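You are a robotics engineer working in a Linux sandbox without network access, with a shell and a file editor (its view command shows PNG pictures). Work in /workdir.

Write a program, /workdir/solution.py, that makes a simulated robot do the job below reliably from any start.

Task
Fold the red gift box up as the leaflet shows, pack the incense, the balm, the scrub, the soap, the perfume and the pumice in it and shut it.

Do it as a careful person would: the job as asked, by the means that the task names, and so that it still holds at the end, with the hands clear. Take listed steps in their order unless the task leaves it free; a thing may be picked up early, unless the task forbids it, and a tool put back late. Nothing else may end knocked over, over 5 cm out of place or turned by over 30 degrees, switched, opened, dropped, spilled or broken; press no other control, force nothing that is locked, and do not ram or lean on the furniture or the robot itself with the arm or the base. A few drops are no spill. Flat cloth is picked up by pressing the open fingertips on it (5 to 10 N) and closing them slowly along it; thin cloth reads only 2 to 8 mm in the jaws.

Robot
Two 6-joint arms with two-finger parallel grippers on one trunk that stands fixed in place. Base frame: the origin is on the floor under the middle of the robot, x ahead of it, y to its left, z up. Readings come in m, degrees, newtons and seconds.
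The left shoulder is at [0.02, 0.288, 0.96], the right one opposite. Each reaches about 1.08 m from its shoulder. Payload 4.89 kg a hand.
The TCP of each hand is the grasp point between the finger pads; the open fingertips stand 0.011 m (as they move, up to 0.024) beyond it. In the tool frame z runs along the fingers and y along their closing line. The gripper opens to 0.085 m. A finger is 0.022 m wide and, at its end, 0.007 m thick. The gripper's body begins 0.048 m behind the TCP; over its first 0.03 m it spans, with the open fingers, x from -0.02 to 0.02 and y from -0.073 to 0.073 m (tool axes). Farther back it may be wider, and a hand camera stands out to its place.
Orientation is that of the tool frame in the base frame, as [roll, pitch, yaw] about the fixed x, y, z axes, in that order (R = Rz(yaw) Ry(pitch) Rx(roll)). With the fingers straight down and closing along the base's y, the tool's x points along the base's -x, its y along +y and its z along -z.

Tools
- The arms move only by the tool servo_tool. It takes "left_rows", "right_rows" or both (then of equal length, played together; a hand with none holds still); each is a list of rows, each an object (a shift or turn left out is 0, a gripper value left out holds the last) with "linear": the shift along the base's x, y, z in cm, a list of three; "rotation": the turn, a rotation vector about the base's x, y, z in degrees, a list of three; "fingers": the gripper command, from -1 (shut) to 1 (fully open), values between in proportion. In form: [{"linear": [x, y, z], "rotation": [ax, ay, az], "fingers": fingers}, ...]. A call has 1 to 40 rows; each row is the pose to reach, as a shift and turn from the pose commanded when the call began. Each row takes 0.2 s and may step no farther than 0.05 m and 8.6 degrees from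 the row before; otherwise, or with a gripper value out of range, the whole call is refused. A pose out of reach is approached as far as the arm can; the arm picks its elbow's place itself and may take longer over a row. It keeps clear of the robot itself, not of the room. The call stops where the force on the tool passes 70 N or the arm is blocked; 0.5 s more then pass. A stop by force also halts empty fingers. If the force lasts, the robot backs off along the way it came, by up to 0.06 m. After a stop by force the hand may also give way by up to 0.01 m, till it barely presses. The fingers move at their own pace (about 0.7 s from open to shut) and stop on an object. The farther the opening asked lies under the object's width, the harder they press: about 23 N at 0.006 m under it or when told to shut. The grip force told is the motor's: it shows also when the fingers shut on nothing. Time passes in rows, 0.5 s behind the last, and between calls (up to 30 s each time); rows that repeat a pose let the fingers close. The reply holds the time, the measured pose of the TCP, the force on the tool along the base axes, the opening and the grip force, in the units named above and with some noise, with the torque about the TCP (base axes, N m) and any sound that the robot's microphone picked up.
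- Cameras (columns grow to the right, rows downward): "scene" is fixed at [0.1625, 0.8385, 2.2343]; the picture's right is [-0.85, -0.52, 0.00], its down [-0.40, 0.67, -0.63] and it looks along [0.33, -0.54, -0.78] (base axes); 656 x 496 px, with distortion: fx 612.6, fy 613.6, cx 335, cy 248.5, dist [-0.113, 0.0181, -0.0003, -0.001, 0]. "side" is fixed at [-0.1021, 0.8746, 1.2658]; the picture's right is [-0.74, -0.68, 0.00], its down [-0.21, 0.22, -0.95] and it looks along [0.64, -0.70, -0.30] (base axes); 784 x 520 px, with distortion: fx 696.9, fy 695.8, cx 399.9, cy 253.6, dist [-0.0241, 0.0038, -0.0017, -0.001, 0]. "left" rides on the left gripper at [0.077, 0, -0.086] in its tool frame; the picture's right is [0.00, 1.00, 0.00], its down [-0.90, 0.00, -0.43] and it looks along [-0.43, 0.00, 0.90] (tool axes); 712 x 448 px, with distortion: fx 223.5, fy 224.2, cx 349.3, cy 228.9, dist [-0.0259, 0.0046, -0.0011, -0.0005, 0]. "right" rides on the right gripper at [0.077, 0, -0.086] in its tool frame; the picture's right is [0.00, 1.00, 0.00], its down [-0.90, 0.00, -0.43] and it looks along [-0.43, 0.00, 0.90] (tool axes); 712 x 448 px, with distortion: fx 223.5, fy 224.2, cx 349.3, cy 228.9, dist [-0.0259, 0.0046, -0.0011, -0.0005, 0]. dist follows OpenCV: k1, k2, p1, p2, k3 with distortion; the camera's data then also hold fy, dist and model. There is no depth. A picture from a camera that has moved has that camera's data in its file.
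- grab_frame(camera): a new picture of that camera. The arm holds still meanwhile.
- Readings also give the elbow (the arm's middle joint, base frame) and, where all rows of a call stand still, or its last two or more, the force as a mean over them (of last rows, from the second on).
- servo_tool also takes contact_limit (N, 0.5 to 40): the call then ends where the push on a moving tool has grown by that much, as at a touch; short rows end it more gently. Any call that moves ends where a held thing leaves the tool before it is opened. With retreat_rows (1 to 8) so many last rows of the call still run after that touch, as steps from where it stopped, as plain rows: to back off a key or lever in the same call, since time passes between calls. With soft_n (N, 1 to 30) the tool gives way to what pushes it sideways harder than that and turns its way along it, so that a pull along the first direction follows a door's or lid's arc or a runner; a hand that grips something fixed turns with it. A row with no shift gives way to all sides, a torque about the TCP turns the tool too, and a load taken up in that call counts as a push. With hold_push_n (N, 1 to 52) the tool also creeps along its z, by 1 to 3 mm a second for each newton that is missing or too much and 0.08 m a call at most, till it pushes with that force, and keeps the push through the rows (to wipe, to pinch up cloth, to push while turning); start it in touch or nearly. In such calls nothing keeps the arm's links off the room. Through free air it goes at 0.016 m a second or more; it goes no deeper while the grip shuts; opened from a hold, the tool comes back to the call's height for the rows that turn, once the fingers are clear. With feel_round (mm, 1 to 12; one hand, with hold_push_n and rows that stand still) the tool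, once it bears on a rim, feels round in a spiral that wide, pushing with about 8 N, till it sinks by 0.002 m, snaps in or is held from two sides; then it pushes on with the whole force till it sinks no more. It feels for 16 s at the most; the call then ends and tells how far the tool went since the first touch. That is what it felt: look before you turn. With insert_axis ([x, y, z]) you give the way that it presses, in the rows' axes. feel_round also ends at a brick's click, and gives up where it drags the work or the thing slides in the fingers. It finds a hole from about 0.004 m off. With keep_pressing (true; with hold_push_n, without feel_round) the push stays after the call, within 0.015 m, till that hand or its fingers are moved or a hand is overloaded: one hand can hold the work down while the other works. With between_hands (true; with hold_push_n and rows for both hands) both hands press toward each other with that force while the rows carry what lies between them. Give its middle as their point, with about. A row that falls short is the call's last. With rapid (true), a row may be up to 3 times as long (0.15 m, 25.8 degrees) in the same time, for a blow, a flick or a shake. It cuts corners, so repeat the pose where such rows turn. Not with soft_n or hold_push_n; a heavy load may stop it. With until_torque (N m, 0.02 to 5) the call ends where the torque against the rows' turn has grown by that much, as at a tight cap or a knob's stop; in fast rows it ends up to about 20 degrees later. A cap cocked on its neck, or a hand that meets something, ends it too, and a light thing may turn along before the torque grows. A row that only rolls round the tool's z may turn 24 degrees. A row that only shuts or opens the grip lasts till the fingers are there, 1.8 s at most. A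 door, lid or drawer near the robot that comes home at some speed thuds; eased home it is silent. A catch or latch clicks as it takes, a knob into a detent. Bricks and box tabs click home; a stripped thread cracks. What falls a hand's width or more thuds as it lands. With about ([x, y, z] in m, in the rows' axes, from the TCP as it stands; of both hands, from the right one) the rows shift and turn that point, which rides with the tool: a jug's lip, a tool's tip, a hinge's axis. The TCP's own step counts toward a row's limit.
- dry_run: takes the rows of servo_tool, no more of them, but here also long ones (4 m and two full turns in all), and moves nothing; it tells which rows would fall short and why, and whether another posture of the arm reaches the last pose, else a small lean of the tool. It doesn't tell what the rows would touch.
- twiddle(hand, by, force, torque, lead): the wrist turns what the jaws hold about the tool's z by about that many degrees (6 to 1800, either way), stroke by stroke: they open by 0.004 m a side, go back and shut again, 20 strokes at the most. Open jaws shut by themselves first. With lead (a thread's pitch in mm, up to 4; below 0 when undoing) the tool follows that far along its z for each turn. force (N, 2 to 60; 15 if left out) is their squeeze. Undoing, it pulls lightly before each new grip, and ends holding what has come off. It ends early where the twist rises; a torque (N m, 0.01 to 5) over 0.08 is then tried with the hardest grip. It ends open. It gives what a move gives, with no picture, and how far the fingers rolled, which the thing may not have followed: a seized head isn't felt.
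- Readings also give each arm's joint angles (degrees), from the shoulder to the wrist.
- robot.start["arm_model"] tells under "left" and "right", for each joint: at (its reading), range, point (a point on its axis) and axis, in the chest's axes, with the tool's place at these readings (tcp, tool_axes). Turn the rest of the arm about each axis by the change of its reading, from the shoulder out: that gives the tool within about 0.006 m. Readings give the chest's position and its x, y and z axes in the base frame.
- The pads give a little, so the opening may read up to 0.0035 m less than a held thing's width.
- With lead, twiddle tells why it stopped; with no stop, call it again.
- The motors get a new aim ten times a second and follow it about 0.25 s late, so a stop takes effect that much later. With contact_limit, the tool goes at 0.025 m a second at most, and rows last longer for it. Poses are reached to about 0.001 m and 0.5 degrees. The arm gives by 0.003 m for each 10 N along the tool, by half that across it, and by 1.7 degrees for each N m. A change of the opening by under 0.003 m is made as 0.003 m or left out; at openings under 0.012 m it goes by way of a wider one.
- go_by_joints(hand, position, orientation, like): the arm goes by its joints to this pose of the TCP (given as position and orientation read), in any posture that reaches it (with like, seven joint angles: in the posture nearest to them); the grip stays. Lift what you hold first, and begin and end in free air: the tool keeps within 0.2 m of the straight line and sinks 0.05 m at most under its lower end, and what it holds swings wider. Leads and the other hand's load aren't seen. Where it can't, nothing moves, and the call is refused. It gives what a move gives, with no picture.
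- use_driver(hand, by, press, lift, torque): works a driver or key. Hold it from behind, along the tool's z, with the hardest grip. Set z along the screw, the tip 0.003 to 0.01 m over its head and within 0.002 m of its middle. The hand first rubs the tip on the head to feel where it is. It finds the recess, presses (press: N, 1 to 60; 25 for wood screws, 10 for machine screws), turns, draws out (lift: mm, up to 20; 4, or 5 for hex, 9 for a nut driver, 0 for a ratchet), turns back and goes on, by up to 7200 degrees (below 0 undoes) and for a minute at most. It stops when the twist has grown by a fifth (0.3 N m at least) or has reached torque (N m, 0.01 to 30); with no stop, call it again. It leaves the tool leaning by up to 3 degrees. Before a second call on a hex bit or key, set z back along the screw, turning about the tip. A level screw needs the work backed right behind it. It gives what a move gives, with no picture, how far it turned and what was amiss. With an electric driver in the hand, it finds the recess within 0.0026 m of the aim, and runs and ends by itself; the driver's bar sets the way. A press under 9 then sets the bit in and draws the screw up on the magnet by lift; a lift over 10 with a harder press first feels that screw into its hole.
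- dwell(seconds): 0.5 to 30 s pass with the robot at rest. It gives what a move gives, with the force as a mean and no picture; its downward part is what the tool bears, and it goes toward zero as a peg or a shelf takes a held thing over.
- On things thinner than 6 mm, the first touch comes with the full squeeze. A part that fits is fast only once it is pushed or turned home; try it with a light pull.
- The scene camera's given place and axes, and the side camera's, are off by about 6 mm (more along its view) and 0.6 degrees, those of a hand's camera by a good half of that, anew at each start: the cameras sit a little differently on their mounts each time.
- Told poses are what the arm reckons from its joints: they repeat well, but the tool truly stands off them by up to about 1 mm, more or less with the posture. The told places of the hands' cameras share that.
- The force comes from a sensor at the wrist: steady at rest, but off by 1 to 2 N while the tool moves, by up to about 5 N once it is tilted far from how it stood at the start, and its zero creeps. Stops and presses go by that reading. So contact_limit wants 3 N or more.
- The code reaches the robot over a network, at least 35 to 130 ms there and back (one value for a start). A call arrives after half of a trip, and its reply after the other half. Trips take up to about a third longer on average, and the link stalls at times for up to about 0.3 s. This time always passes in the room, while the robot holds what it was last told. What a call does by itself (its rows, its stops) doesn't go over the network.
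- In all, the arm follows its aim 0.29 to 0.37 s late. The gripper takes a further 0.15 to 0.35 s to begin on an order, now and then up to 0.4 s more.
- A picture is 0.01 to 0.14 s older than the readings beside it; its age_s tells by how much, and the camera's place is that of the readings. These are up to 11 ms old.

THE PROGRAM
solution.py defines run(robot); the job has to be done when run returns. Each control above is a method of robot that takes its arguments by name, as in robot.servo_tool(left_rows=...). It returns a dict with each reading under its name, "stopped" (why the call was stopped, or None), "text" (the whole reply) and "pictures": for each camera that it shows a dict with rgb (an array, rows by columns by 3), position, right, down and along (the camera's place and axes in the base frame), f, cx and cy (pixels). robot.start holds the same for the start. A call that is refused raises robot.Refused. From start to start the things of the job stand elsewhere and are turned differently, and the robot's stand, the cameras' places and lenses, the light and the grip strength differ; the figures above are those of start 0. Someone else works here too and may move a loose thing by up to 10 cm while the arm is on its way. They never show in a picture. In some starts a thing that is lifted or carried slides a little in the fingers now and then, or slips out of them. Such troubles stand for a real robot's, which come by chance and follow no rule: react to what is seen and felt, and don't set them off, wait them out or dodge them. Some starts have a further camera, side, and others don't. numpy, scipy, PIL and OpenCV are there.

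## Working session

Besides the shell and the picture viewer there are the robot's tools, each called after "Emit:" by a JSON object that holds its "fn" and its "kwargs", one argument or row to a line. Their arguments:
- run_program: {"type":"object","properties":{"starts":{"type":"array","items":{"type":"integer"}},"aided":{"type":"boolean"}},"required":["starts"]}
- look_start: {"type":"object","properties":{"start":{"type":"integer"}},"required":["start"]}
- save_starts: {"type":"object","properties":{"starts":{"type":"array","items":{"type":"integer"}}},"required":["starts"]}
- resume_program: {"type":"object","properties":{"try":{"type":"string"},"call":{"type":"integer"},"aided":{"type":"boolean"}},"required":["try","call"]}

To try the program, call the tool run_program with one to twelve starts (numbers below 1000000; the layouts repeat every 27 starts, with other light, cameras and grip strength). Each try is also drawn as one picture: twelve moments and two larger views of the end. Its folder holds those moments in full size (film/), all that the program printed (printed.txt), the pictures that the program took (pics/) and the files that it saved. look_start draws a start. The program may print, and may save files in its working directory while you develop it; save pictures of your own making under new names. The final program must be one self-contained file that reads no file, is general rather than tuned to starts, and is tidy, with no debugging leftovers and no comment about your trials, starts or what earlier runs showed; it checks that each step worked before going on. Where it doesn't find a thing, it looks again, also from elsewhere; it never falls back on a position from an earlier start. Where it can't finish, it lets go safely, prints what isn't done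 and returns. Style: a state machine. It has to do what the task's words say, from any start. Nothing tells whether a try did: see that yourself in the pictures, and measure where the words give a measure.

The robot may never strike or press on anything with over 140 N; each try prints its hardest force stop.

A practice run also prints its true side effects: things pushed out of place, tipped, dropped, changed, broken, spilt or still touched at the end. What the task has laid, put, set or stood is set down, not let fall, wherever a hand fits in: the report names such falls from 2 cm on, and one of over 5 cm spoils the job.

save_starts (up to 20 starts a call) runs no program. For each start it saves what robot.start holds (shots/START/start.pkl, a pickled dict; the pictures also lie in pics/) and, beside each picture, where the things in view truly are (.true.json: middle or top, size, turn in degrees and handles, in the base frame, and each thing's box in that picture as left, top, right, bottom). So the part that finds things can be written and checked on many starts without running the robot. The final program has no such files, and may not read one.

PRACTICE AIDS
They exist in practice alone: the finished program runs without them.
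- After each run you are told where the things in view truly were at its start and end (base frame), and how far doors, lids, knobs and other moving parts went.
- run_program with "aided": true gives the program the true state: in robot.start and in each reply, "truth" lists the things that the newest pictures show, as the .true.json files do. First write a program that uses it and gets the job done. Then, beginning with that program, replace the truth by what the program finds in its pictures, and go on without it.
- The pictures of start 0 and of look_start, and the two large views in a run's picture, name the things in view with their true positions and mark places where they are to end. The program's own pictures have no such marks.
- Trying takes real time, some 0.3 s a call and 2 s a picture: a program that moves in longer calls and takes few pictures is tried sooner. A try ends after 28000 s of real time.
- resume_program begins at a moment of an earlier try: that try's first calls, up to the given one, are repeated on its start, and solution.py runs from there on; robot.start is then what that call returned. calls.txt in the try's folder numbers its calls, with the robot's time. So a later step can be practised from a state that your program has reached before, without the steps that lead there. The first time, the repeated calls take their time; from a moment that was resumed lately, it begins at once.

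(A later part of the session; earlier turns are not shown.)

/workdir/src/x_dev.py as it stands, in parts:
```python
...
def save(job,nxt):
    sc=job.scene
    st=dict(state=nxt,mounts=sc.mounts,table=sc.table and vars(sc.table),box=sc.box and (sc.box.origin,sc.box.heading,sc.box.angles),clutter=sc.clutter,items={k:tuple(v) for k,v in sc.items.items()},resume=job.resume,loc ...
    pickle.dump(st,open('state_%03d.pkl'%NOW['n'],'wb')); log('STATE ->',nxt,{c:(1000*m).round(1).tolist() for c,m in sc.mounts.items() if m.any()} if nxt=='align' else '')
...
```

```bash
cd /workdir && cat src/g_pack.py src/x_dev.py
```

```text
Grasp = namedtuple("Grasp", "hand spin lean width upright")  # spin: from the item's length to the camera's side
SLOTS = {"incense": (-0.055, 0.022), "balm": (0.0, 0.030), "scrub": (0.055, 0.022),
         "soap": (-0.049, -0.034), "perfume": (0.0, -0.031), "pumice": (0.049, -0.034)}
WIDE, NARROW = 0.022, 0.006  # how much wider than an item the fingers open
EMPTY = 0.012  # fingers that shut farther hold no item


def grasps_of(name):
    """The ways to hold an item. Only the upright ones fit into the box; the others reach farther."""
    kind = KINDS[name]
    for quarter, skew, lean in itertools.product(range(4), range(-30, 46, 15) if is_tin(name) else (0, -12, 12), range(-30, 41, 10)):
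        width = kind.length if quarter % 2 else kind.width
        yield Grasp(None, 90 * quarter + skew, lean, width, -10 <= lean <= 20 and width == kind.width and (is_tin(name) or not skew))


def grasp_pose(item, grasp, room):
    """The pose that holds an item, with the fingers open by `room`. They lean only about their closing line."""
    side, (c, s) = np.r_[cs(item.yaw + grasp.spin), 0], cs(grasp.lean)
    R = tool_axes(-UP * c + side * s, side)
    tips = item.p + 0.014 * UP + R[:, 2] * (0.008 - HALF_FINGER * abs(s)) / c
    return tips_at(tips, R, grasp.width)._replace(w=grasp.width + room)


def clearance(pose, points):
    """How far points stay from the hand's fingers, body and camera."""
    x, y, z = ((points - tips_of(pose)) @ pose.R).T
    y, back = np.abs(y), -z
    outer = pose.w / 2 + np.interp(back, [0.015, 0.051, 0.09], [PAD, 0.031, 0.055])
    fingers = [np.abs(x) - np.interp(back, [0.03, 0.06, 0.1], [HALF_FINGER, 0.02, 0.04]), y - outer, z]
    camera = [np.abs(x - 0.06) - 0.04, y - 0.03, 0.075 - back]
    return min(np.max(part, axis=0).min(initial=1.0) for part in (fingers, camera))


class Packer:
    """Picks items up and sets them down."""

    def __init__(self, arms, scene):
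        self.arms, self.scene = arms, scene
        self.held, self.dropped = None, set()

    def reaches(self, hand, pose, box):
        """Whether the arm gets to a pose and back, clear of the room beyond the table's ends and of the raised lid."""
        arms, ends = self.arms, np.add(self.scene.table.ends, (0.035, -0.02))
        if not all(arms.reaches(hand, shifted(pose, by), ends) for by in (0, 0.04 * UP, -0.09 * pose.R[:, 2])):
            return False
        return cKDTree(box.edges()).query(arms.forearm(hand, pose))[0].min() > 0.08

    def park(self, *hands):
        """Take hands up and out of the way."""
        arms, level = self.arms, self.scene.table.z
        poses = {hand: overview_pose(hand, 0, level) for hand in hands}
        paths = {hand: arms.way_over(hand, pose, level + 0.25) for hand, pose in poses.items() if np.linalg.norm(pose.p - arms.aim[hand].p) > 0.01}
        if paths:
            arms.move_both(paths)

    def grasp_for(self, item, box, upright=False):
        """The best way to take an item, and how wide to open; None if there is none."""
        points, options = self.scene.obstacles(item.name, box), []
        points = points[np.linalg.norm(points[:, :2] - item.p[:2], axis=1) < 0.2]
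        for grasp, room in itertools.product(grasps_of(item.name), (WIDE, WIDE / 2)):
            gap = clearance(grasp_pose(item, grasp, room), points)
            if gap > -0.008 and (grasp.upright or not upright):
                skewed = grasp.spin % 90 > 0 and not is_tin(item.name)
                cost = abs(grasp.lean) / 10 + 4 * (not grasp.upright) + 3 * skewed + 2 * (room < WIDE)
                cost += 1000 * max(0.005 - gap, 0) + 0.5 * cs(item.yaw + grasp.spin)[0]
                options += [(cost + 6 * ((hand == "left") != (item.p[1] > 0)), grasp._replace(hand=hand), room) for hand in HANDS]
        for _, grasp, room in sorted(options, key=lambda option: option[0]):
            if self.reaches(grasp.hand, grasp_pose(item, grasp, room), box):
                return grasp, room
        return None

    def has_room(self, name, grasp, room):
        scene = self.scene
        return clearance(grasp_pose(scene.items[name], grasp, room), scene.obstacles(name, scene.box)) > 0

    def level_between(self, a, b):
        """How high a hand with an item has to pass between two points."""
        edges = self.scene.box.edges()
        line = np.linspace(a[:2], b[:2], 12)
        near = np.linalg.norm(edges[:, None, :2] - line, axis=2).min(axis=1) < 0.07
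        return max(edges[near, 2].max(initial=0), self.scene.table.z + 0.018) + 0.047

    def low_way(self, hand, pose):
        """Poses that carry a load to above a pose, no higher than the things below require."""
        rows = [self.arms.aim[hand]] + self.arms.rows_through(hand, self.arms.way_over(hand, pose, 0))
        levels = [self.level_between(a.p, b.p) for a, b in zip(rows[:1] + rows, rows[1:] + rows[-1:])]
        levels = np.minimum(np.maximum.accumulate(levels), np.maximum.accumulate(levels[::-1])[::-1])
        return [at_height(row, level) for row, level in zip(rows, levels)]

    def hover(self, name):
        """Bring a hand over an item, until its camera finds the item where the hand expects it."""
        arms, scene = self.arms, self.scene
        for _ in range(4):
            item = scene.items[name]
            plan = self.grasp_for(item, scene.box)
            if not plan:
                raise Trouble("the %s can't be reached" % name)
            grasp, room = plan
            pose = grasp_pose(item, grasp, room)
            pose = shifted(pose, -0.09 * pose.R[:, 2])
            self.park(*(hand for hand in HANDS if hand != grasp.hand))
            arms.arrive(grasp.hand, *arms.way_over(grasp.hand, pose, self.level_between(arms.aim[grasp.hand].p, pose.p) + 0.03))
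            found = scene.sight(grasp.hand, name)
            if not found:
                raise Trouble("the %s is not where it was" % name)
            twist = (found.yaw - item.yaw + 90) % 180 - 90
            scene.items[name] = found._replace(yaw=item.yaw + twist)
            if np.linalg.norm(found.p - item.p) < 0.008 and abs(twist) < 8:
                return grasp, room
        raise Trouble("the %s doesn't stay in one place" % name)

    def take(self, name, grasp, room):
        arms, hand = self.arms, grasp.hand
        pose = grasp_pose(self.scene.items[name], grasp, room)
        arms.arrive(hand, shifted(pose, -0.09 * pose.R[:, 2]), shifted(pose, -0.06 * pose.R[:, 2]))
        if arms.touch(hand, pose.p - arms.aim[hand].p, limit=6, step=0.005):
            if np.linalg.norm(arms.aim[hand].p - pose.p) > 0.005:
                raise Trouble("a finger came down on something at the %s" % name)
            arms.move(hand, shifted(pose, 0.003 * UP))
        arms.grip(hand, 0.0)
        arms.move(hand, arms.aim[hand], rest=1)
        if not -0.006 < arms.measured(hand).w - grasp.width < 0.003:
            arms.grip(hand, pose.w)
            raise Trouble("the %s is not between the fingers" % name)
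        arms.carrying, self.held = True, (name, grasp)
        arms.move(hand, shifted(arms.aim[hand], 0.03 * UP), step=0.015)

    def set_down(self, item, grasp, slid=0.016):
        """Carry what the hand holds to where `item` is to lie, feel it onto the ground and let go.

        It may have `slid` down in the fingers; a touch that comes sooner still is one on something else."""
        arms, hand = self.arms, grasp.hand
        pose = grasp_pose(item, grasp, NARROW)
        arms.arrive(hand, *self.low_way(hand, pose._replace(w=0.0)))
        if arms.measured(hand).w < EMPTY:
            raise Trouble("the %s has slipped from the fingers" % item.name)
        early = arms.touch(hand, pose.p + 0.006 * UP - arms.aim[hand].p, limit=6, step=0.005)
        if not early and not arms.touch(hand, -0.012 * UP, limit=4, step=0.002):
            raise Trouble("the %s met no ground" % item.name)
        if arms.aim[hand].p[2] > pose.p[2] + slid:
            raise Trouble("the %s came down on something" % item.name)
        arms.grip(hand, pose.w)
        arms.carrying, self.held = False, None
        self.scene.items[item.name] = item
        arms.arrive(hand, shifted(arms.aim[hand], -0.03 * pose.R[:, 2]), shifted(arms.aim[hand], -0.09 * pose.R[:, 2]), step=0.015)

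    def put_back(self):
        """What a hand still holds goes back to where it was taken from."""
        name, grasp = self.held
        if self.arms.measured(grasp.hand).w < EMPTY:
            self.arms.carrying, self.held = False, None
            self.dropped.add(name)
        else:
            self.set_down(self.scene.items[name], grasp, slid=np.inf)

    def spot_for(self, name, grasp, in_the_way, is_handy):
        """The nearest free place on the table where an item is out of the way and handy."""
        box, table = self.scene.box, self.scene.table
        item, points = self.scene.items[name], self.scene.obstacles(name, box)
        spots = Grid((table.edge + 0.06, table.ends[0] + 0.07), (table.edge + 0.4, table.ends[1] - 0.07), 0.015).xy.reshape(-1, 2)
        gaps = cKDTree(points[:, :2]).query(spots)[0]
        order = np.argsort(np.linalg.norm(spots - item.p[:2], axis=1) + 3 * np.maximum(0.075 - gaps, 0))
        for spot in spots[order][gaps[order] > 0.045]:
            moved = item._replace(p=np.append(spot, table.z))
            if not in_the_way(moved, 0.02):
                for yaw in item.yaw + np.array([0, 30, -30, 60, -60, 90, -90, 135, -135, 180]):
                    moved = moved._replace(yaw=yaw)
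                    pose = grasp_pose(moved, grasp, NARROW)
                    if clearance(pose, points) > 0.01 and self.reaches(grasp.hand, pose, box):
                        if all(is_handy(shifted(moved, by * AHEAD)) for by in (0.02, 0)):
                            return moved
        raise Trouble("there is no free place for the %s" % name)

    def slot_for(self, name, grasp):
        """Where the item goes in the box: its own slot, or the nearest that leaves room for it and the hand. None if none does."""
        box = self.scene.box
        points = self.scene.obstacles(name, box)
        points = points[np.linalg.norm(points[:, :2] - box.origin[:2], axis=1) < 0.25]
        tree, options = cKDTree(points[points[:, 2] < box.origin[2] + 0.03, :2]), []
        for du, dv, quarter in itertools.product(SLOT_SHIFTS, SLOT_SHIFTS, range(4)):
            item = Item(name, box.at(SLOTS[name][0] + du, SLOTS[name][1] + dv, CARD), box.heading + 90 * quarter - grasp.spin, 1.0)
            if is_inside(box, item, 0.0):
                gap = min(clearance(grasp_pose(item, grasp, NARROW), points) + 0.002, tree.query(item_rim(item)[:, :2])[0].min())
                if gap > 0.002 and tree.query(item.p[:2])[0] > KINDS[name].width / 2 + 0.002:
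                    options.append((np.hypot(du, dv) + 0.05 * (quarter % 2 != is_tin(name)) + 3 * max(0.005 - gap, 0), item))
        for _, item in sorted(options, key=lambda option: option[0]):
            if self.reaches(grasp.hand, grasp_pose(item, grasp, NARROW), box):
                return item
        return None


SLOT_SHIFTS = [0] + [sign * shift for shift in (0.003, 0.007, 0.015, 0.03, 0.055, 0.08, 0.105) for sign in (1, -1)]


def is_inside(box, item, slack):
    """Whether an item lies within the part of the floor panel that the lid's wings and flap leave free."""
    return (np.abs(box.local(item_rim(item))[:, :2]) < np.add((0.087, 0.062), slack)).all()


# ---- dev only ----
import time, pickle
np.set_printoptions(precision=4,suppress=True,linewidth=200)
SHORT={'right side':'rs','left side':'ls','right front ear':'rfe','left front ear':'lfe','right back ear':'rbe','left back ear':'lbe','front wall':'fw','wall top':'wt','inner wall':'iw','back wall':'bw','lid':'lid','lid flap':'flap','right lid wing':'rw','left lid wing':'lw'}
PIV={'right side':(.1015,0),'left side':(-.1015,0),'right front ear':(.1266,-.0783),'left front ear':(-.1266,-.0783),'right back ear':(.1266,.0783),'left back ear':(-.1266,.0783),'front wall':(0,-.0815),'wall top':(0,-.1306),'inner wall':(0,-.1374),'back wall':(0,.0815),'lid':(0,.1305),'lid flap':(0,.2835),'right lid wing':(.097,.2072),'left lid wing':(-.097,.2072)}
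TRUE={}; LOG=open('log.txt','w'); NOW={'t':0,'n':0}
def log(*a): print('%4d %5.0f'%(NOW['n'],NOW['t']),*a,file=LOG,flush=True)
def note(r):
    NOW['n']+=1; NOW['t']=r.get('time',NOW['t']); t=r.get('truth') or []
    if isinstance(t,dict): t=t.get('things',t)
    NOW['new']={x['name'].replace('red gift box ','').replace('red gift ',''):x for x in t}; TRUE.update(NOW['new'])
def angles(T): return ' '.join(f"{s}={T[n]['now']:.0f}" for n,s in SHORT.items() if n in T and abs(T[n]['now'])>0.7)
def true_box():
    T=NOW['new']; b=TRUE['box']; a=np.radians(b['yaw']); c=np.array(b['centre'][:2])
    N=[n for n in PIV if n in T and T[n]['pivot'][2]<0.7445 and not ('ear' in n)]
    P=np.array([(0,0)]+[PIV[n] for n in N]); Q=np.array([c]+[T[n]['pivot'][:2] for n in N])
    x=least_squares(lambda x: np.r_[(P@turn(UP,np.degrees(x[2]))[:2,:2].T+x[:2]-Q).ravel(),0.06*(x[2]-a)],np.r_[c,a]).x
    return Box([x[0],x[1],0.74],np.degrees(x[2])+90)
PREV={}
def DELTA(b):
    out=[]
    now=(tuple(b.get('centre',())),b.get('yaw'))
    if PREV.get('box')!=now: out.append('box%s %s'%(list(now[0]),now[1])); PREV['box']=now
    for n,s in SHORT.items():
        if n in NOW['new'] and abs(NOW['new'][n]['now']-PREV.get(n,0))>1.5: PREV[n]=NOW['new'][n]['now']; out.append('%s=%.0f'%(s,PREV[n]))
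    for n in KINDS:
        if n in NOW['new']:
            c=np.array(NOW['new'][n]['centre'])
            if n in PREV and np.linalg.norm(c-PREV[n])>0.0025: out.append('%s%s'%(n,c.tolist())); PREV[n]=c
            PREV.setdefault(n,c)
    return ' '.join(out)
class Spy:
    def __init__(s,r): s.r=r; s.start=r.start; s.Refused=r.Refused; s.job=None
    def grab_frame(s,**k):
        r=s.r.grab_frame(**k); note(r); return r
    def servo_tool(s,**k):
        r=s.r.servo_tool(**k); note(r)
        import inspect
        who='<'.join([f.function for f in inspect.stack(0)[2:9] if f.function not in ('play','move','move_both','arrive','run','wrapped','<module>','_run_code','_run_module_code','run_path')][:2])
        H=[h for h in HANDS if h+'_rows' in k]; b=TRUE.get('box',{}); ax=s.job.box.axes if s.job and s.job.box else np.eye(3)
        log('  .',who,*['%s F%s w%.1f'%(h[0],np.round(np.array(r.get(h+'_mean force') or r[h+'_ft_force'])@ax,0),1000*r[h+'_opening']) for h in H],DELTA(b),(r['stopped'] or '')[:70].replace('stopped in ','').replace('the force on the tool changed by as much as was asked','TOUCH').replace('the force on the tool changed by','TOUCH'),*[l for l in r['text'].split('\n') if 'heard' in l])
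        return r
def spy(cls,name,after):
    f=getattr(cls,name)
    def wrapped(self,*a,**k):
        t=time.time(); r=f(self,*a,**k); after(self,r,a,time.time()-t); return r
    setattr(cls,name,wrapped)
def both(b):
    n,f=('right','left') if b.V[1]<0 else ('left','right')
    for k,v in b.angles.items():
        name=k.replace('near',n).replace('far',f).replace('wing','lid wing').replace('flap','lid flap')
        if name in TRUE: yield k,v,TRUE[name]['now']
_fit=fit_outline
def fit_outline(*a,**k):
    r=_fit(*a,**k); NOW['agree']=NOW.get('agree',[])[-1:]+[r[1]]; return r
def a_track(s,r,a,dt):
    b=s.box; e=''
    if 'box' in TRUE: t=true_box(); e='err %s %.2f'%((1000*(b.origin-t.origin)).round(1),b.heading-t.heading)
    log('track',len(a[0]),b.origin,'%.1f'%b.heading,e,'n%d mv %.1f'%(max(NOW['agree']),1000*r),' '.join('%s=%.0f/%.0f'%(k,v,t) for k,v,t in both(b) if abs(v-t)>5 or k in (a[1] if len(a)>1 else ())),'%.1fs'%dt if dt>1 else '')
def ierr(it):
    if it is None: return 'None'
    e=''
    if it.name in TRUE: T=TRUE[it.name]; e=' err %s %.0f'%((1000*(it.p[:2]-T['centre'][:2])).round(0),0 if is_tin(it.name) else (it.yaw-T['yaw']+90)%180-90)
    return '%s %s %.0f s%.2f%s'%(it.name,it.p.round(3),it.yaw,it.score,e)
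spy(Scene,'track',a_track)
spy(Scene,'sight',lambda s,r,a,dt: log('sight',ierr(r),'uv',r and s.box.local(r.p).round(3),'%.1fs'%dt))
spy(Scene,'find_items',lambda s,r,a,dt: log('items','%.1fs'%dt,'table %.4f %.3f'%(s.table.z,s.table.edge),np.round(s.table.ends,3),*['\n           '+ierr(i) for i in s.items.values()]))
spy(Packer,'hover',lambda s,r,a,dt: log('hover',a[0],r,'%.1fs'%dt))
spy(Packer,'spot_for',lambda s,r,a,dt: log('spot',r.p,r.yaw,'%.1fs'%dt))
spy(Packer,'slot_for',lambda s,r,a,dt: log('slot',r and (s.scene.box.local(r.p).round(3),round(r.yaw)),'%.1fs'%dt))
spy(Packer,'set_down',lambda s,r,a,dt: log('set',a[0].name,TRUE.get(a[0].name)))
spy(Job,'after_trouble',lambda s,r,a,dt: log('TROUBLE',a[0],a[1],'->',r))
def save(job,nxt):
    sc=job.scene
    st=dict(state=nxt,mounts=sc.mounts,table=sc.table and vars(sc.table),box=sc.box and (sc.box.origin,sc.box.heading,sc.box.angles),clutter=sc.clutter,items={k:tuple(v) for k,v in sc.items.items()},resume=job.resume,locked=sc.locked,folded=sc.folded,packed=job.packed,model=job.arms.robot.start['arm_model'])
    pickle.dump(st,open('state_%03d.pkl'%NOW['n'],'wb')); log('STATE ->',nxt,{c:(1000*m).round(1).tolist() for c,m in sc.mounts.items() if m.any()} if nxt=='align' else '')
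for _n in STATES: spy(Job,_n,lambda s,r,a,dt: save(s,r))
def run(robot):
    robot=Spy(robot); state='survey'
    st=pickle.loads(bytes.fromhex(RESUME)) if RESUME else None
    if st: robot.start.setdefault('arm_model',st['model']); NOW['n']=st['n']
    job=robot.job=Job(robot)
    if st:
        sc=job.scene; state=st['state']; sc.mounts.update(st['mounts']); sc.table=Table.__new__(Table); vars(sc.table).update(st['table'])
        sc.box=Box(*st['box']); sc.clutter=st['clutter']; sc.items={k:Item(*v) for k,v in st['items'].items()}; job.resume=st['resume']; sc.locked=st.get('locked',()); job.packed=st['packed']; sc.calibrated=st['resume']!='calibrate'; sc.folded=st.get('folded',st['resume'] in ('pack','shut'))
    if STOP:
        setattr(job,STOP,lambda: None)
    job.run(state)
```

```bash
cd /workdir && cat src/h_job.py
```

```text
TABLE_HEIGHT = 0.75  # a usual one, for the first look
TRIES = 4
FOLDED = {**dict.fromkeys((name for name in PANELS if name.split()[-1] not in ("floor", "tab", "lid")), 90), "back wall": 30, "flap": 50}
STATES = {"survey": "finding the box and the six things",
          "clear": "moving things out of the box's way",
          "align": "sliding the box to where it is worked on",
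          "calibrate": "measuring the blank",
          "far_side": "folding up the far side",
          "near_side": "folding up the near side",
          "back_ears": "folding in the back ears",
          "front_ears": "folding in the front ears",
          "front_wall": "raising the front wall",
          "lock": "locking the inner wall",
          "far_wing": "creasing the lid's far wing",
          "near_wing": "creasing the lid's near wing",
          "flap": "creasing the lid's flap",
          "back_wall": "raising the back wall",
          "pack": "packing the six things",
          "inspect": "checking that nothing is left out",
          "shut": "shutting the lid"}


class Job:
    """The state machine: each state is a method that checks its own result and returns the next state."""

    def __init__(self, robot):
        self.arms = Arms(robot)
        self.scene = Scene(robot, self.arms)
        self.folder, self.packer = Folder(self.arms, self.scene), Packer(self.arms, self.scene)
        self.troubles = (Trouble, robot.Refused)
        self.failures, self.visits = Counter(), Counter()
        self.resume, self.packed, self.fresh = "calibrate", [], False

    box = property(lambda self: self.scene.box)

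    def run(self, state="survey"):
        while state:
            try:
                self.visits[state] += 1
                state = getattr(self, state)()
            except self.troubles as trouble:
                state = self.after_trouble(state, trouble)

    def after_trouble(self, state, trouble):
        """Let go, and tell the state to go on with: the same again, a new survey, or none."""
        print("Trouble in %s: %s" % (STATES[state], trouble))
        self.failures[state, len(self.packed)] += 1
        if not any(self.tries_to_withdraw() for _ in range(TRIES)) or self.failures[state, len(self.packed)] >= TRIES:
            names = list(STATES)
            pending = names[names.index(self.resume if state in names[:3] else state):]
            print("Not done: %s. Packed: %s." % ("; ".join(STATES[name] for name in pending), ", ".join(self.packed) or "nothing"))
            return None
        if isinstance(trouble, Astray) or state in ("pack", "inspect"):
            self.resume = "pack" if self.scene.folded and self.loose_items() else state
            return "survey"
        return "survey" if state == "clear" else state

    def tries_to_withdraw(self):
        try:
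            self.withdraw()
        except self.troubles as trouble:
            print("Trouble in letting go: %s" % trouble)
            return False
        return True

    def withdraw(self):
        """Put back what is held, open fingers that pinch card, and rise clear of everything."""
        arms = self.arms
        arms.pressing.clear()
        self.fresh = False
        if self.packer.held:
            self.packer.put_back()
        for hand in HANDS:
            arms.sync(hand)
            if arms.measured(hand).w > arms.aim[hand].w + 0.002:
                arms.grip(hand, arms.measured(hand).w + 0.012)
            if self.scene.box and arms.aim[hand].p[2] < self.folder.safe_level():
                arms.touch(hand, UP * (self.folder.safe_level() - arms.aim[hand].p[2]), limit=30, step=0.01)
        apart = (arms.aim["left"].p - arms.aim["right"].p) * (1, 1, 0)
        if np.linalg.norm(apart) < 0.25:
            arms.move_both({hand: [shifted(arms.aim[hand], way * unit(apart))] for hand, way in zip(HANDS, (0.06, -0.06))})

    # Looking

    def overview(self, number):
        level = self.scene.table.z if self.scene.table else TABLE_HEIGHT
        poses = {hand: overview_pose(hand, number, level) for hand in HANDS}
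        self.arms.move_both({hand: self.arms.way_over(hand, pose, pose.p[2] - 0.1) for hand, pose in poses.items()}, rest=3)
        self.fresh = False
        return [self.scene.view(hand) for hand in HANDS]

    def locate(self, doubted=()):
        if self.scene.folded or self.box.angles["back wall"] > 5:
            views = self.overview(0)
        else:
            views = self.folder.views_from({hand: self.folder.lookout(hand) for hand in HANDS})
        self.scene.track(views, doubted)
        self.fresh = True

    def along_edge(self, inset, angles):
        table, sign = self.scene.table, -np.sign(self.box.V[1])
        return Box([table.edge + inset, 0.04 * sign, table.z], -90 * sign, angles)

    def work_place(self):
        """Along the table's front edge, with the near flaps beyond it; once it is folded, wholly on the table."""
        return self.along_edge(0.12 if self.scene.folded else 0.055, self.box.angles)

    def is_placed(self, tolerance):
        goal, folded = self.work_place(), self.scene.folded
        misses = [np.abs(self.box.at(0, v) - goal.at(0, v))[:2] for v in (-FLOOR_V, FLOOR_V if folded else FLAP_V)]
        return (np.max(misses, axis=0) < tolerance * np.array([1.5 if folded else 1, 2])).all()

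    def begin(self, *doubted):
        """Every step on the box starts from a fresh look, with both hands above it."""
        if not self.fresh:
            self.locate(doubted)
        self.fresh = False
        if not self.is_placed(0.017 if self.scene.locked else 0.012):
            raise Astray("the box lies away from its place")

    def check(self, **expected):
        """Look whether panels stand as they should: each is given with its likely, least and greatest angle."""
        expected = {name.replace("_", " "): angles for name, angles in expected.items()}
        self.box.angles.update({name: angles[0] for name, angles in expected.items()})
        self.locate(expected)
        for name, (_, least, most) in expected.items():
            if not least <= self.box.angles[name] <= most:
                raise Trouble("the %s stands at %.0f degrees" % (name, self.box.angles[name]))

    def in_the_way(self, item, margin=0.0):
        """Whether an item lies where the box slides along, or where the fingers work round it."""
        box, goal, rim = self.box, self.work_place(), item_rim(item)
        u, v, _ = goal.local(rim).T
        if not self.scene.folded and ((u > -0.195 - margin) & (v > -0.232 - margin) & (v < 0.37 + margin)).any():
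            return True
        gaps = []
        for t in np.linspace(0, 1, 9):
            moved = Box(box.origin + t * (goal.origin - box.origin), box.heading + t * (goal.heading - box.heading), box.angles)
            gaps.append(min(-cv2.pointPolygonTest(cv2.convexHull(np.float32(panel[:, :2])), tuple(item.p[:2]), True) for panel in moved.corners()))
        reach = np.linalg.norm((rim - item.p)[:, :2], axis=1).max() + 0.015 + margin
        return min(gaps) < (reach if margin else min(reach, gaps[0] - 0.002))

    def loose_items(self):
        return [name for name in KINDS if name not in self.packed]

    def is_handy(self, item):
        """Whether an item can be taken upright when the box stands ready to be packed."""
        box = self.along_edge(0.12, self.box.angles if self.scene.folded else {**self.box.angles, **FOLDED})
        return self.packer.grasp_for(item, box, upright=True) is not None

    def blocking_items(self):
        """The items that lie in the way, and those that are easier to get at before the lid stands up."""
        def is_awkward(item):
            return not self.scene.folded and not self.is_handy(item) and self.packer.grasp_for(item, self.box)

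        items = [self.scene.items[name] for name in self.loose_items()]
        items = [item for item in items if not (self.scene.folded and is_inside(self.box, item, 0.02))]
        return [item.name for item in items if self.in_the_way(item) or is_awkward(item)]

    # States

    def survey(self):
        scene, again = self.scene, self.failures["survey", len(self.packed)]
        views = self.overview(2 * again)
        if self.resume == "calibrate" and (again or not scene.table):
            scene.box, scene.table = find_blank(views, TABLE_HEIGHT), None
            self.box.origin[2] = self.folder.feel_table()
        scene.track(views)
        views += self.overview(2 * again + 1)
        if scene.track(views[2:]) > 0.03:
            raise Trouble("the box has moved")
        scene.table = scene.table or Table(views, self.box)
        scene.find_items(views + [scene.view("scene")], self.loose_items())
        return "clear" if self.blocking_items() else "align"

    def clear(self):
        if self.visits["clear"] > 2 * TRIES:
            raise Trouble("things keep lying in the way")
        for name in self.blocking_items():
            grasp, room = self.packer.hover(name)
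            self.shift_item(name, grasp, room)
        return "survey"

    def shift_item(self, name, grasp, room):
        spot = self.packer.spot_for(name, grasp, self.in_the_way, self.is_handy)
        self.packer.take(name, grasp, room)
        self.packer.set_down(spot, grasp)

    def align(self):
        for _ in range(8):
            if self.is_placed(0.007):
                return self.resume
            (self.folder.tow if self.scene.locked else self.folder.drag)(self.work_place())
            self.locate()
        raise Trouble("the box doesn't follow the fingers")

    def calibrate(self):
        """Opposed views of the flat blank tell how the hands' cameras sit."""
        scene, views = self.scene, []
        for spin, u, z in ((90, -0.06, 0.12), (180, 0.04, 0.14), (-50, 0.07, 0.20), (0, 0, 0.17)):
            views += self.folder.views_from({hand: self.folder.lookout(hand, spin, u, z) for hand in HANDS})
        scene.box, agreeing = fit_outline(self.box, views, {"x": 0.01, "y": 0.01, "heading": 2}, HANDS, bleed_spread=0.5)
        if agreeing < 0.8 * sum(len(view.outline_matches(self.box, 12)[0]) for view in views):
            raise Trouble("the views of the blank don't agree")
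        table = Table(self.overview(0), self.box)
        if abs(table.edge - scene.table.edge) < 0.015:
            scene.table.edge = table.edge
        scene.calibrated, self.resume = True, "far_side"
        self.locate()
        return "align"

    def far_side(self):
        self.begin("far side")
        folder = self.folder
        folder.hold(folder.back, 0.03, 0.0, toward=35, lean=30)
        box = self.box
        folder.fold_flat(folder.front, Flap(box.at(-FLOOR_U, -0.035, CARD / 2), -box.U, WALL, -box.V, box.U), box.angles["far side"], 150, 0.0025)
        folder.let_go(folder.back)
        self.check(far_side=(76, 60, 100))
        return "near_side"

    def near_side(self):
        self.begin("near side")
        folder = self.folder
        folder.hold(folder.back, -0.02, 0.02)
        box = self.box
        folder.fold_overhang(folder.front, Flap(box.at(FLOOR_U, -0.03, CARD / 2), box.U, WALL, -box.V, box.U, 0.0), 157)
        folder.let_go(folder.back)
        self.check(near_side=(78, 60, 100))
        return "back_ears"

    def fold_ears(self, end, hand, holder, sv):
        ears = {"far %s ear" % end: -1, "near %s ear" % end: 1}
        self.begin(*ears)
        self.folder.hold(holder, 0.0, -sv * 0.105, force=20)
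        for name, su in ears.items():
            if self.box.angles[name] < 70:
                self.folder.fold_ear(hand, su, sv)
        self.folder.let_go(holder)
        self.check(**dict.fromkeys(ears, (88, 70, 110)))

    def back_ears(self):
        self.fold_ears("back", self.folder.back, self.folder.front, 1)
        return "front_ears"

    def front_ears(self):
        self.fold_ears("front", self.folder.front, self.folder.back, -1)
        return "front_wall"

    def front_wall(self):
        self.begin("front wall")
        folder = self.folder
        folder.hold(folder.back, 0.0, 0.03)
        box = self.box
        flap = Flap(box.at(0, -FLOOR_V, CARD / 2), -box.V, WALL + WALL_TOP + INNER_WALL, box.U, -box.V)
        folder.fold_flat(folder.front, flap, box.angles["front wall"], 96, 0.002)
        folder.let_go(folder.back)
        self.check(front_wall=(44, 30, 85))
        return "lock"

    def lock(self):
        self.begin("front wall")
        folder = self.folder
        folder.hold_side(folder.back)
        box = self.box
        folder.fold_flat(folder.front, Flap(box.at(FLOOR_U, -0.03, CARD / 2), box.U, WALL, -box.V, box.U, 0.0), 70, 90, 0.002)
        box.angles.update({"wall top": 38, "inner wall": 20})
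        self.arms.clicks = 0
        folder.roll_front(folder.front)
        folder.seat_tabs(folder.back, folder.front)
        if not self.arms.clicks:
            raise Trouble("the tabs didn't click home")
        self.scene.locked = ("front wall", "wall top", "inner wall", "far side", "near side", "far front ear", "near front ear")
        box.angles.update(dict.fromkeys(self.scene.locked, 90.0))
        return "far_wing"

    def far_wing(self):
        self.begin("far wing")
        folder = self.folder
        folder.hold(folder.front, 0.02, 0.1865, toward=35, lean=30)
        box = self.box
        folder.fold_flat(folder.back, Flap(box.at(-WING_U, 0.2215, CARD / 2), -box.U, WING, box.V, box.U), box.angles["far wing"], 178, 0.0025)
        folder.let_go(folder.front)
        self.check(far_wing=(92, 82, 110))
        return "near_wing"

    def near_wing(self):
        self.begin("near wing")
        folder = self.folder
        folder.hold(folder.front, -0.02, 0.18)
        box = self.box
        folder.fold_overhang(folder.back, Flap(box.at(WING_U, 0.2215, CARD / 2), box.U, WING, box.V, box.U, 0.0), 178)
        folder.let_go(folder.front)
        self.check(near_wing=(92, 82, 110))
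        return "flap"

    def flap(self):
        self.begin("flap")
        folder = self.folder
        folder.hold(folder.front, -0.02, 0.18)
        box = self.box
        folder.fold_flat(folder.back, Flap(box.at(-0.02, FLAP_V, CARD / 2), box.V, FLAP, box.U, box.V), box.angles["flap"], 100, 0.003)
        folder.let_go(folder.front)
        self.check(flap=(51, 38, 70))
        return "back_wall"

    def back_wall(self):
        self.begin("back wall")
        folder = self.folder
        folder.hold(folder.front, 0.0, 0.03)
        box = self.box
        u = max(0.075, box.at(0, FLAP_V)[0] - self.scene.table.edge + 0.016)
        folder.fold_overhang(folder.back, Flap(box.at(u, FLOOR_V, CARD / 2), box.V, FLAP_V - FLOOR_V, box.U, box.V, 0.0), 93, 20, 0.04)
        folder.let_go(folder.front)
        self.check(back_wall=(36, 24, 70))
        self.scene.folded, self.resume = True, "pack"
        return "survey"

    def pack(self):
        """The next item goes into the box, by way of a handier place if need be. One that fell in is laid in anew."""
        name, packer, scene = self.loose_items()[0], self.packer, self.scene
        self.begin()
        for _ in range(TRIES):
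            grasp, room = packer.hover(name)
            redo = name in packer.dropped and grasp.upright and packer.has_room(name, grasp, room)
            if is_inside(self.box, scene.items[name], 0.002) and not redo:
                break
            packer.dropped.discard(name)
            slot = packer.slot_for(name, grasp) if grasp.upright else None
            if not slot:
                self.shift_item(name, grasp, room)
                continue
            packer.take(name, grasp, room)
            packer.set_down(slot, grasp)
            item = scene.sight(grasp.hand, name)
            if item and is_inside(self.box, item, 0.004):
                break
        else:
            raise Trouble("the %s is not in the box" % name)
        self.packed.append(name)
        return "pack" if self.loose_items() else "inspect"

    def inspect(self):
        views = self.overview(0)
        self.scene.track(views)
        strays = self.scene.strays(views)
        self.packed = [name for name in self.packed if name not in strays]
        if strays:
            raise Trouble("the %s lies outside the box" % " and the ".join(strays))
        return "shut"

    def shut(self):
        self.begin("back wall", "lid")
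        folder = self.folder
        if self.box.angles["back wall"] + self.box.angles["lid"] < 150:
            folder.swing_lid(folder.back, folder.front)
        folder.tuck(folder.front, folder.back)
        self.box.angles.update({"back wall": 87, "flap": 87})
        self.check(lid=(92, 84, 102))
        print("Done: the box is folded, packed and shut.")
        return None


def run(robot):
    Job(robot).run()
```

```bash
cd /workdir && ls; ls runs | tail -30; ls *.png dev/*.png 2>/dev/null | head -80; ls start0 start0/pics
```

```text
__pycache__
a.png
bak
dev
last.sh
lg.sh
mk.sh
old
pics
runs
shots
solution.py
src
start0
sub.py
042_start13
043_start13
044_start0
044_start1
044_start14
044_start20
044_start24
044_start4
044_start7
044_start9
045_start11
045_start14
045_start16
045_start20
045_start23
045_start25
045_start6
045_start8
046_start10
046_start12
046_start13
046_start15
046_start17
046_start18
046_start19
046_start2
046_start21
046_start22
046_start26
046_start5
a.png
dev/a.png
dev/b.png
dev/m1.png
dev/m2.png
start0:
pics

start0/pics:
000_left.json
000_left.png
000_right.json
000_right.png
000_scene.json
000_scene.png
000_side.json
000_side.png
```

```bash
cd /workdir && cat shots/0/pics/000_scene.true.json 2>/dev/null | python3 -c "
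import json,sys
d=json.load(sys.stdin)
t=d.get('things',d) if isinstance(d,dict) else d
for x in t: print(x)
" | cut -c1-300; ls shots; ls shots/0 shots/0/pics; ls pics | head
```

```text
{'name': 'red gift box', 'centre': [0.83, -0.134, 0.741], 'size': [0.203, 0.163, 0.003], 'yaw': -166.0, 'tilt': 0, 'foot_top_z': [0.74, 0.743], 'box': [267, 226, 329, 280]}
{'name': 'incense', 'centre': [0.763, 0.208, 0.751], 'size': [0.045, 0.045, 0.022], 'yaw': 153.0, 'tilt': 0, 'foot_top_z': [0.74, 0.762], 'box': [252, 334, 269, 352]}
{'name': 'red gift box inside', 'top': [0.83, -0.136, 0.743], 'size': [0.176, 0.126], 'yaw': -166.0}
{'name': 'balm', 'centre': [0.739, 0.299, 0.751], 'size': [0.045, 0.045, 0.022], 'yaw': 5.0, 'tilt': 0, 'foot_top_z': [0.74, 0.762], 'box': [241, 363, 258, 381]}
{'name': 'scrub', 'centre': [0.874, 0.364, 0.751], 'size': [0.045, 0.045, 0.022], 'yaw': -40.0, 'tilt': 0, 'foot_top_z': [0.74, 0.762], 'box': [186, 358, 204, 376]}
{'name': 'soap', 'centre': [0.769, -0.499, 0.75], 'size': [0.052, 0.036, 0.02], 'yaw': -3.0, 'tilt': 0, 'foot_top_z': [0.74, 0.76], 'box': [371, 178, 389, 194]}
{'name': 'perfume', 'centre': [0.721, -0.35, 0.751], 'size': [0.058, 0.028, 0.022], 'yaw': 93.0, 'tilt': 0, 'foot_top_z': [0.74, 0.762], 'box': [365, 210, 379, 228]}
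{'name': 'pumice', 'centre': [0.659, -0.367, 0.749], 'size': [0.05, 0.034, 0.019], 'yaw': -114.0, 'tilt': 0, 'foot_top_z': [0.74, 0.759], 'box': [381, 215, 399, 232]}
{'name': 'red gift box right back ear', 'centre': [0.733, -0.267, 0.741], 'handles': [[0.742, -0.287, 0.741]], 'moves': 'turns', 'axis': [-0.97, -0.24, 0.0], 'pivot': [0.726, -0.241, 0.741], 'now': 0.0, 'shut_open': [90.0, 0.0]}
{'name': 'red gift box right lid wing', 'centre': [0.768, -0.366, 0.741], 'handles': [[0.757, -0.381, 0.741]], 'moves': 'turns', 'axis': [-0.24, 0.97, 0.0], 'pivot': [0.786, -0.359, 0.741], 'now': 0.0, 'shut_open': [90.0, 0.0], 'box': [356, 196, 371, 217]}
{'name': 'red gift box right side', 'centre': [0.707, -0.165, 0.741], 'moves': 'turns', 'axis': [-0.24, 0.97, 0.0], 'pivot': [0.731, -0.159, 0.741], 'now': 0.0, 'shut_open': [90.0, 0.0]}
{'name': 'red gift box right front ear', 'centre': [0.681, -0.06, 0.741], 'handles': [[0.68, -0.037, 0.741]], 'moves': 'turns', 'axis': [0.97, 0.24, 0.0], 'pivot': [0.688, -0.089, 0.741], 'now': -0.0, 'shut_open': [90.0, 0.0]}
{'name': 'red gift box back wall', 'centre': [0.855, -0.237, 0.741], 'moves': 'turns', 'axis': [-0.97, -0.24, 0.0], 'pivot': [0.849, -0.213, 0.741], 'now': -0.0, 'shut_open': [90.0, 0.0], 'box': [285, 214, 329, 235]}
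{'name': 'red gift box lid', 'centre': [0.88, -0.335, 0.741], 'moves': 'turns', 'axis': [-0.97, -0.24, 0.0], 'pivot': [0.861, -0.261, 0.741], 'now': 0.0, 'shut_open': [90.0, 0.0], 'box': [291, 183, 361, 223]}
{'name': 'red gift box inner wall', 'centre': [0.791, 0.023, 0.741], 'handles': [[0.787, 0.038, 0.741]], 'moves': 'turns', 'axis': [0.97, 0.24, 0.0], 'pivot': [0.796, -0.001, 0.741], 'now': -0.0, 'shut_open': [90.0, 0.0], 'box': [257, 279, 312, 304]}
{'name': 'red gift box wall top', 'centre': [0.797, -0.004, 0.741], 'moves': 'turns', 'axis': [0.97, 0.24, 0.0], 'pivot': [0.798, -0.007, 0.741], 'now': -0.0, 'shut_open': [90.0, 0.0], 'box': [261, 277, 313, 291]}
0
1
10
11
12
13
14
15
16
17
18
19
2
20
21
22
23
24
25
26
3
4
5
6
7
8
9
shots/0:
pics
start.pkl

shots/0/pics:
000_left.json
000_left.png
000_left.true.json
000_right.json
000_right.png
000_right.true.json
000_scene.json
000_scene.png
000_scene.true.json
000_side.json
000_side.png
000_side.true.json
```

View /workdir/start0/pics/000_side.png

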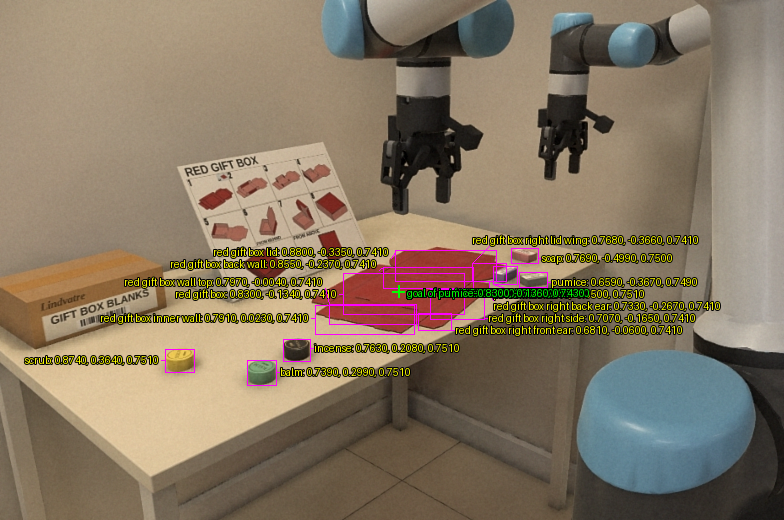

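```bash
cd /workdir && python3 -c "
from PIL import Image
ims=[]
import json,glob
for s in (0,3,5,9):
    try:
        im=Image.open(f'shots/{s}/pics/000_side.png'); print(s,im.size)
    except Exception as e: print(s,e)
im=Image.open('shots/0/pics/000_side.png').crop((165,130,385,280)).resize((1320,900),Image.LANCZOS); im.save('dev/a.png')
"; ls pics runs | head -40
```

```text
0 (784, 520)
3 (784, 520)
5 (784, 520)
9 (784, 520)
pics:

runs:
003_start0
004_start10
005_start10
006_start10
007_start10
008_start10
009_start3
010_start3
011_start3
012_start3
013_start3
014_start3
015_start3
016_start3
017_start3
018_start3
019_start3
020_start3
021_start3
022_start3
023_start3
024_start3
025_start3
026_start3
027_start3
028_start3
029_start3
030_start3
031_start3
032_start3
033_start0
033_start1
033_start14
033_start16
033_start19
033_start20
033_start24
```

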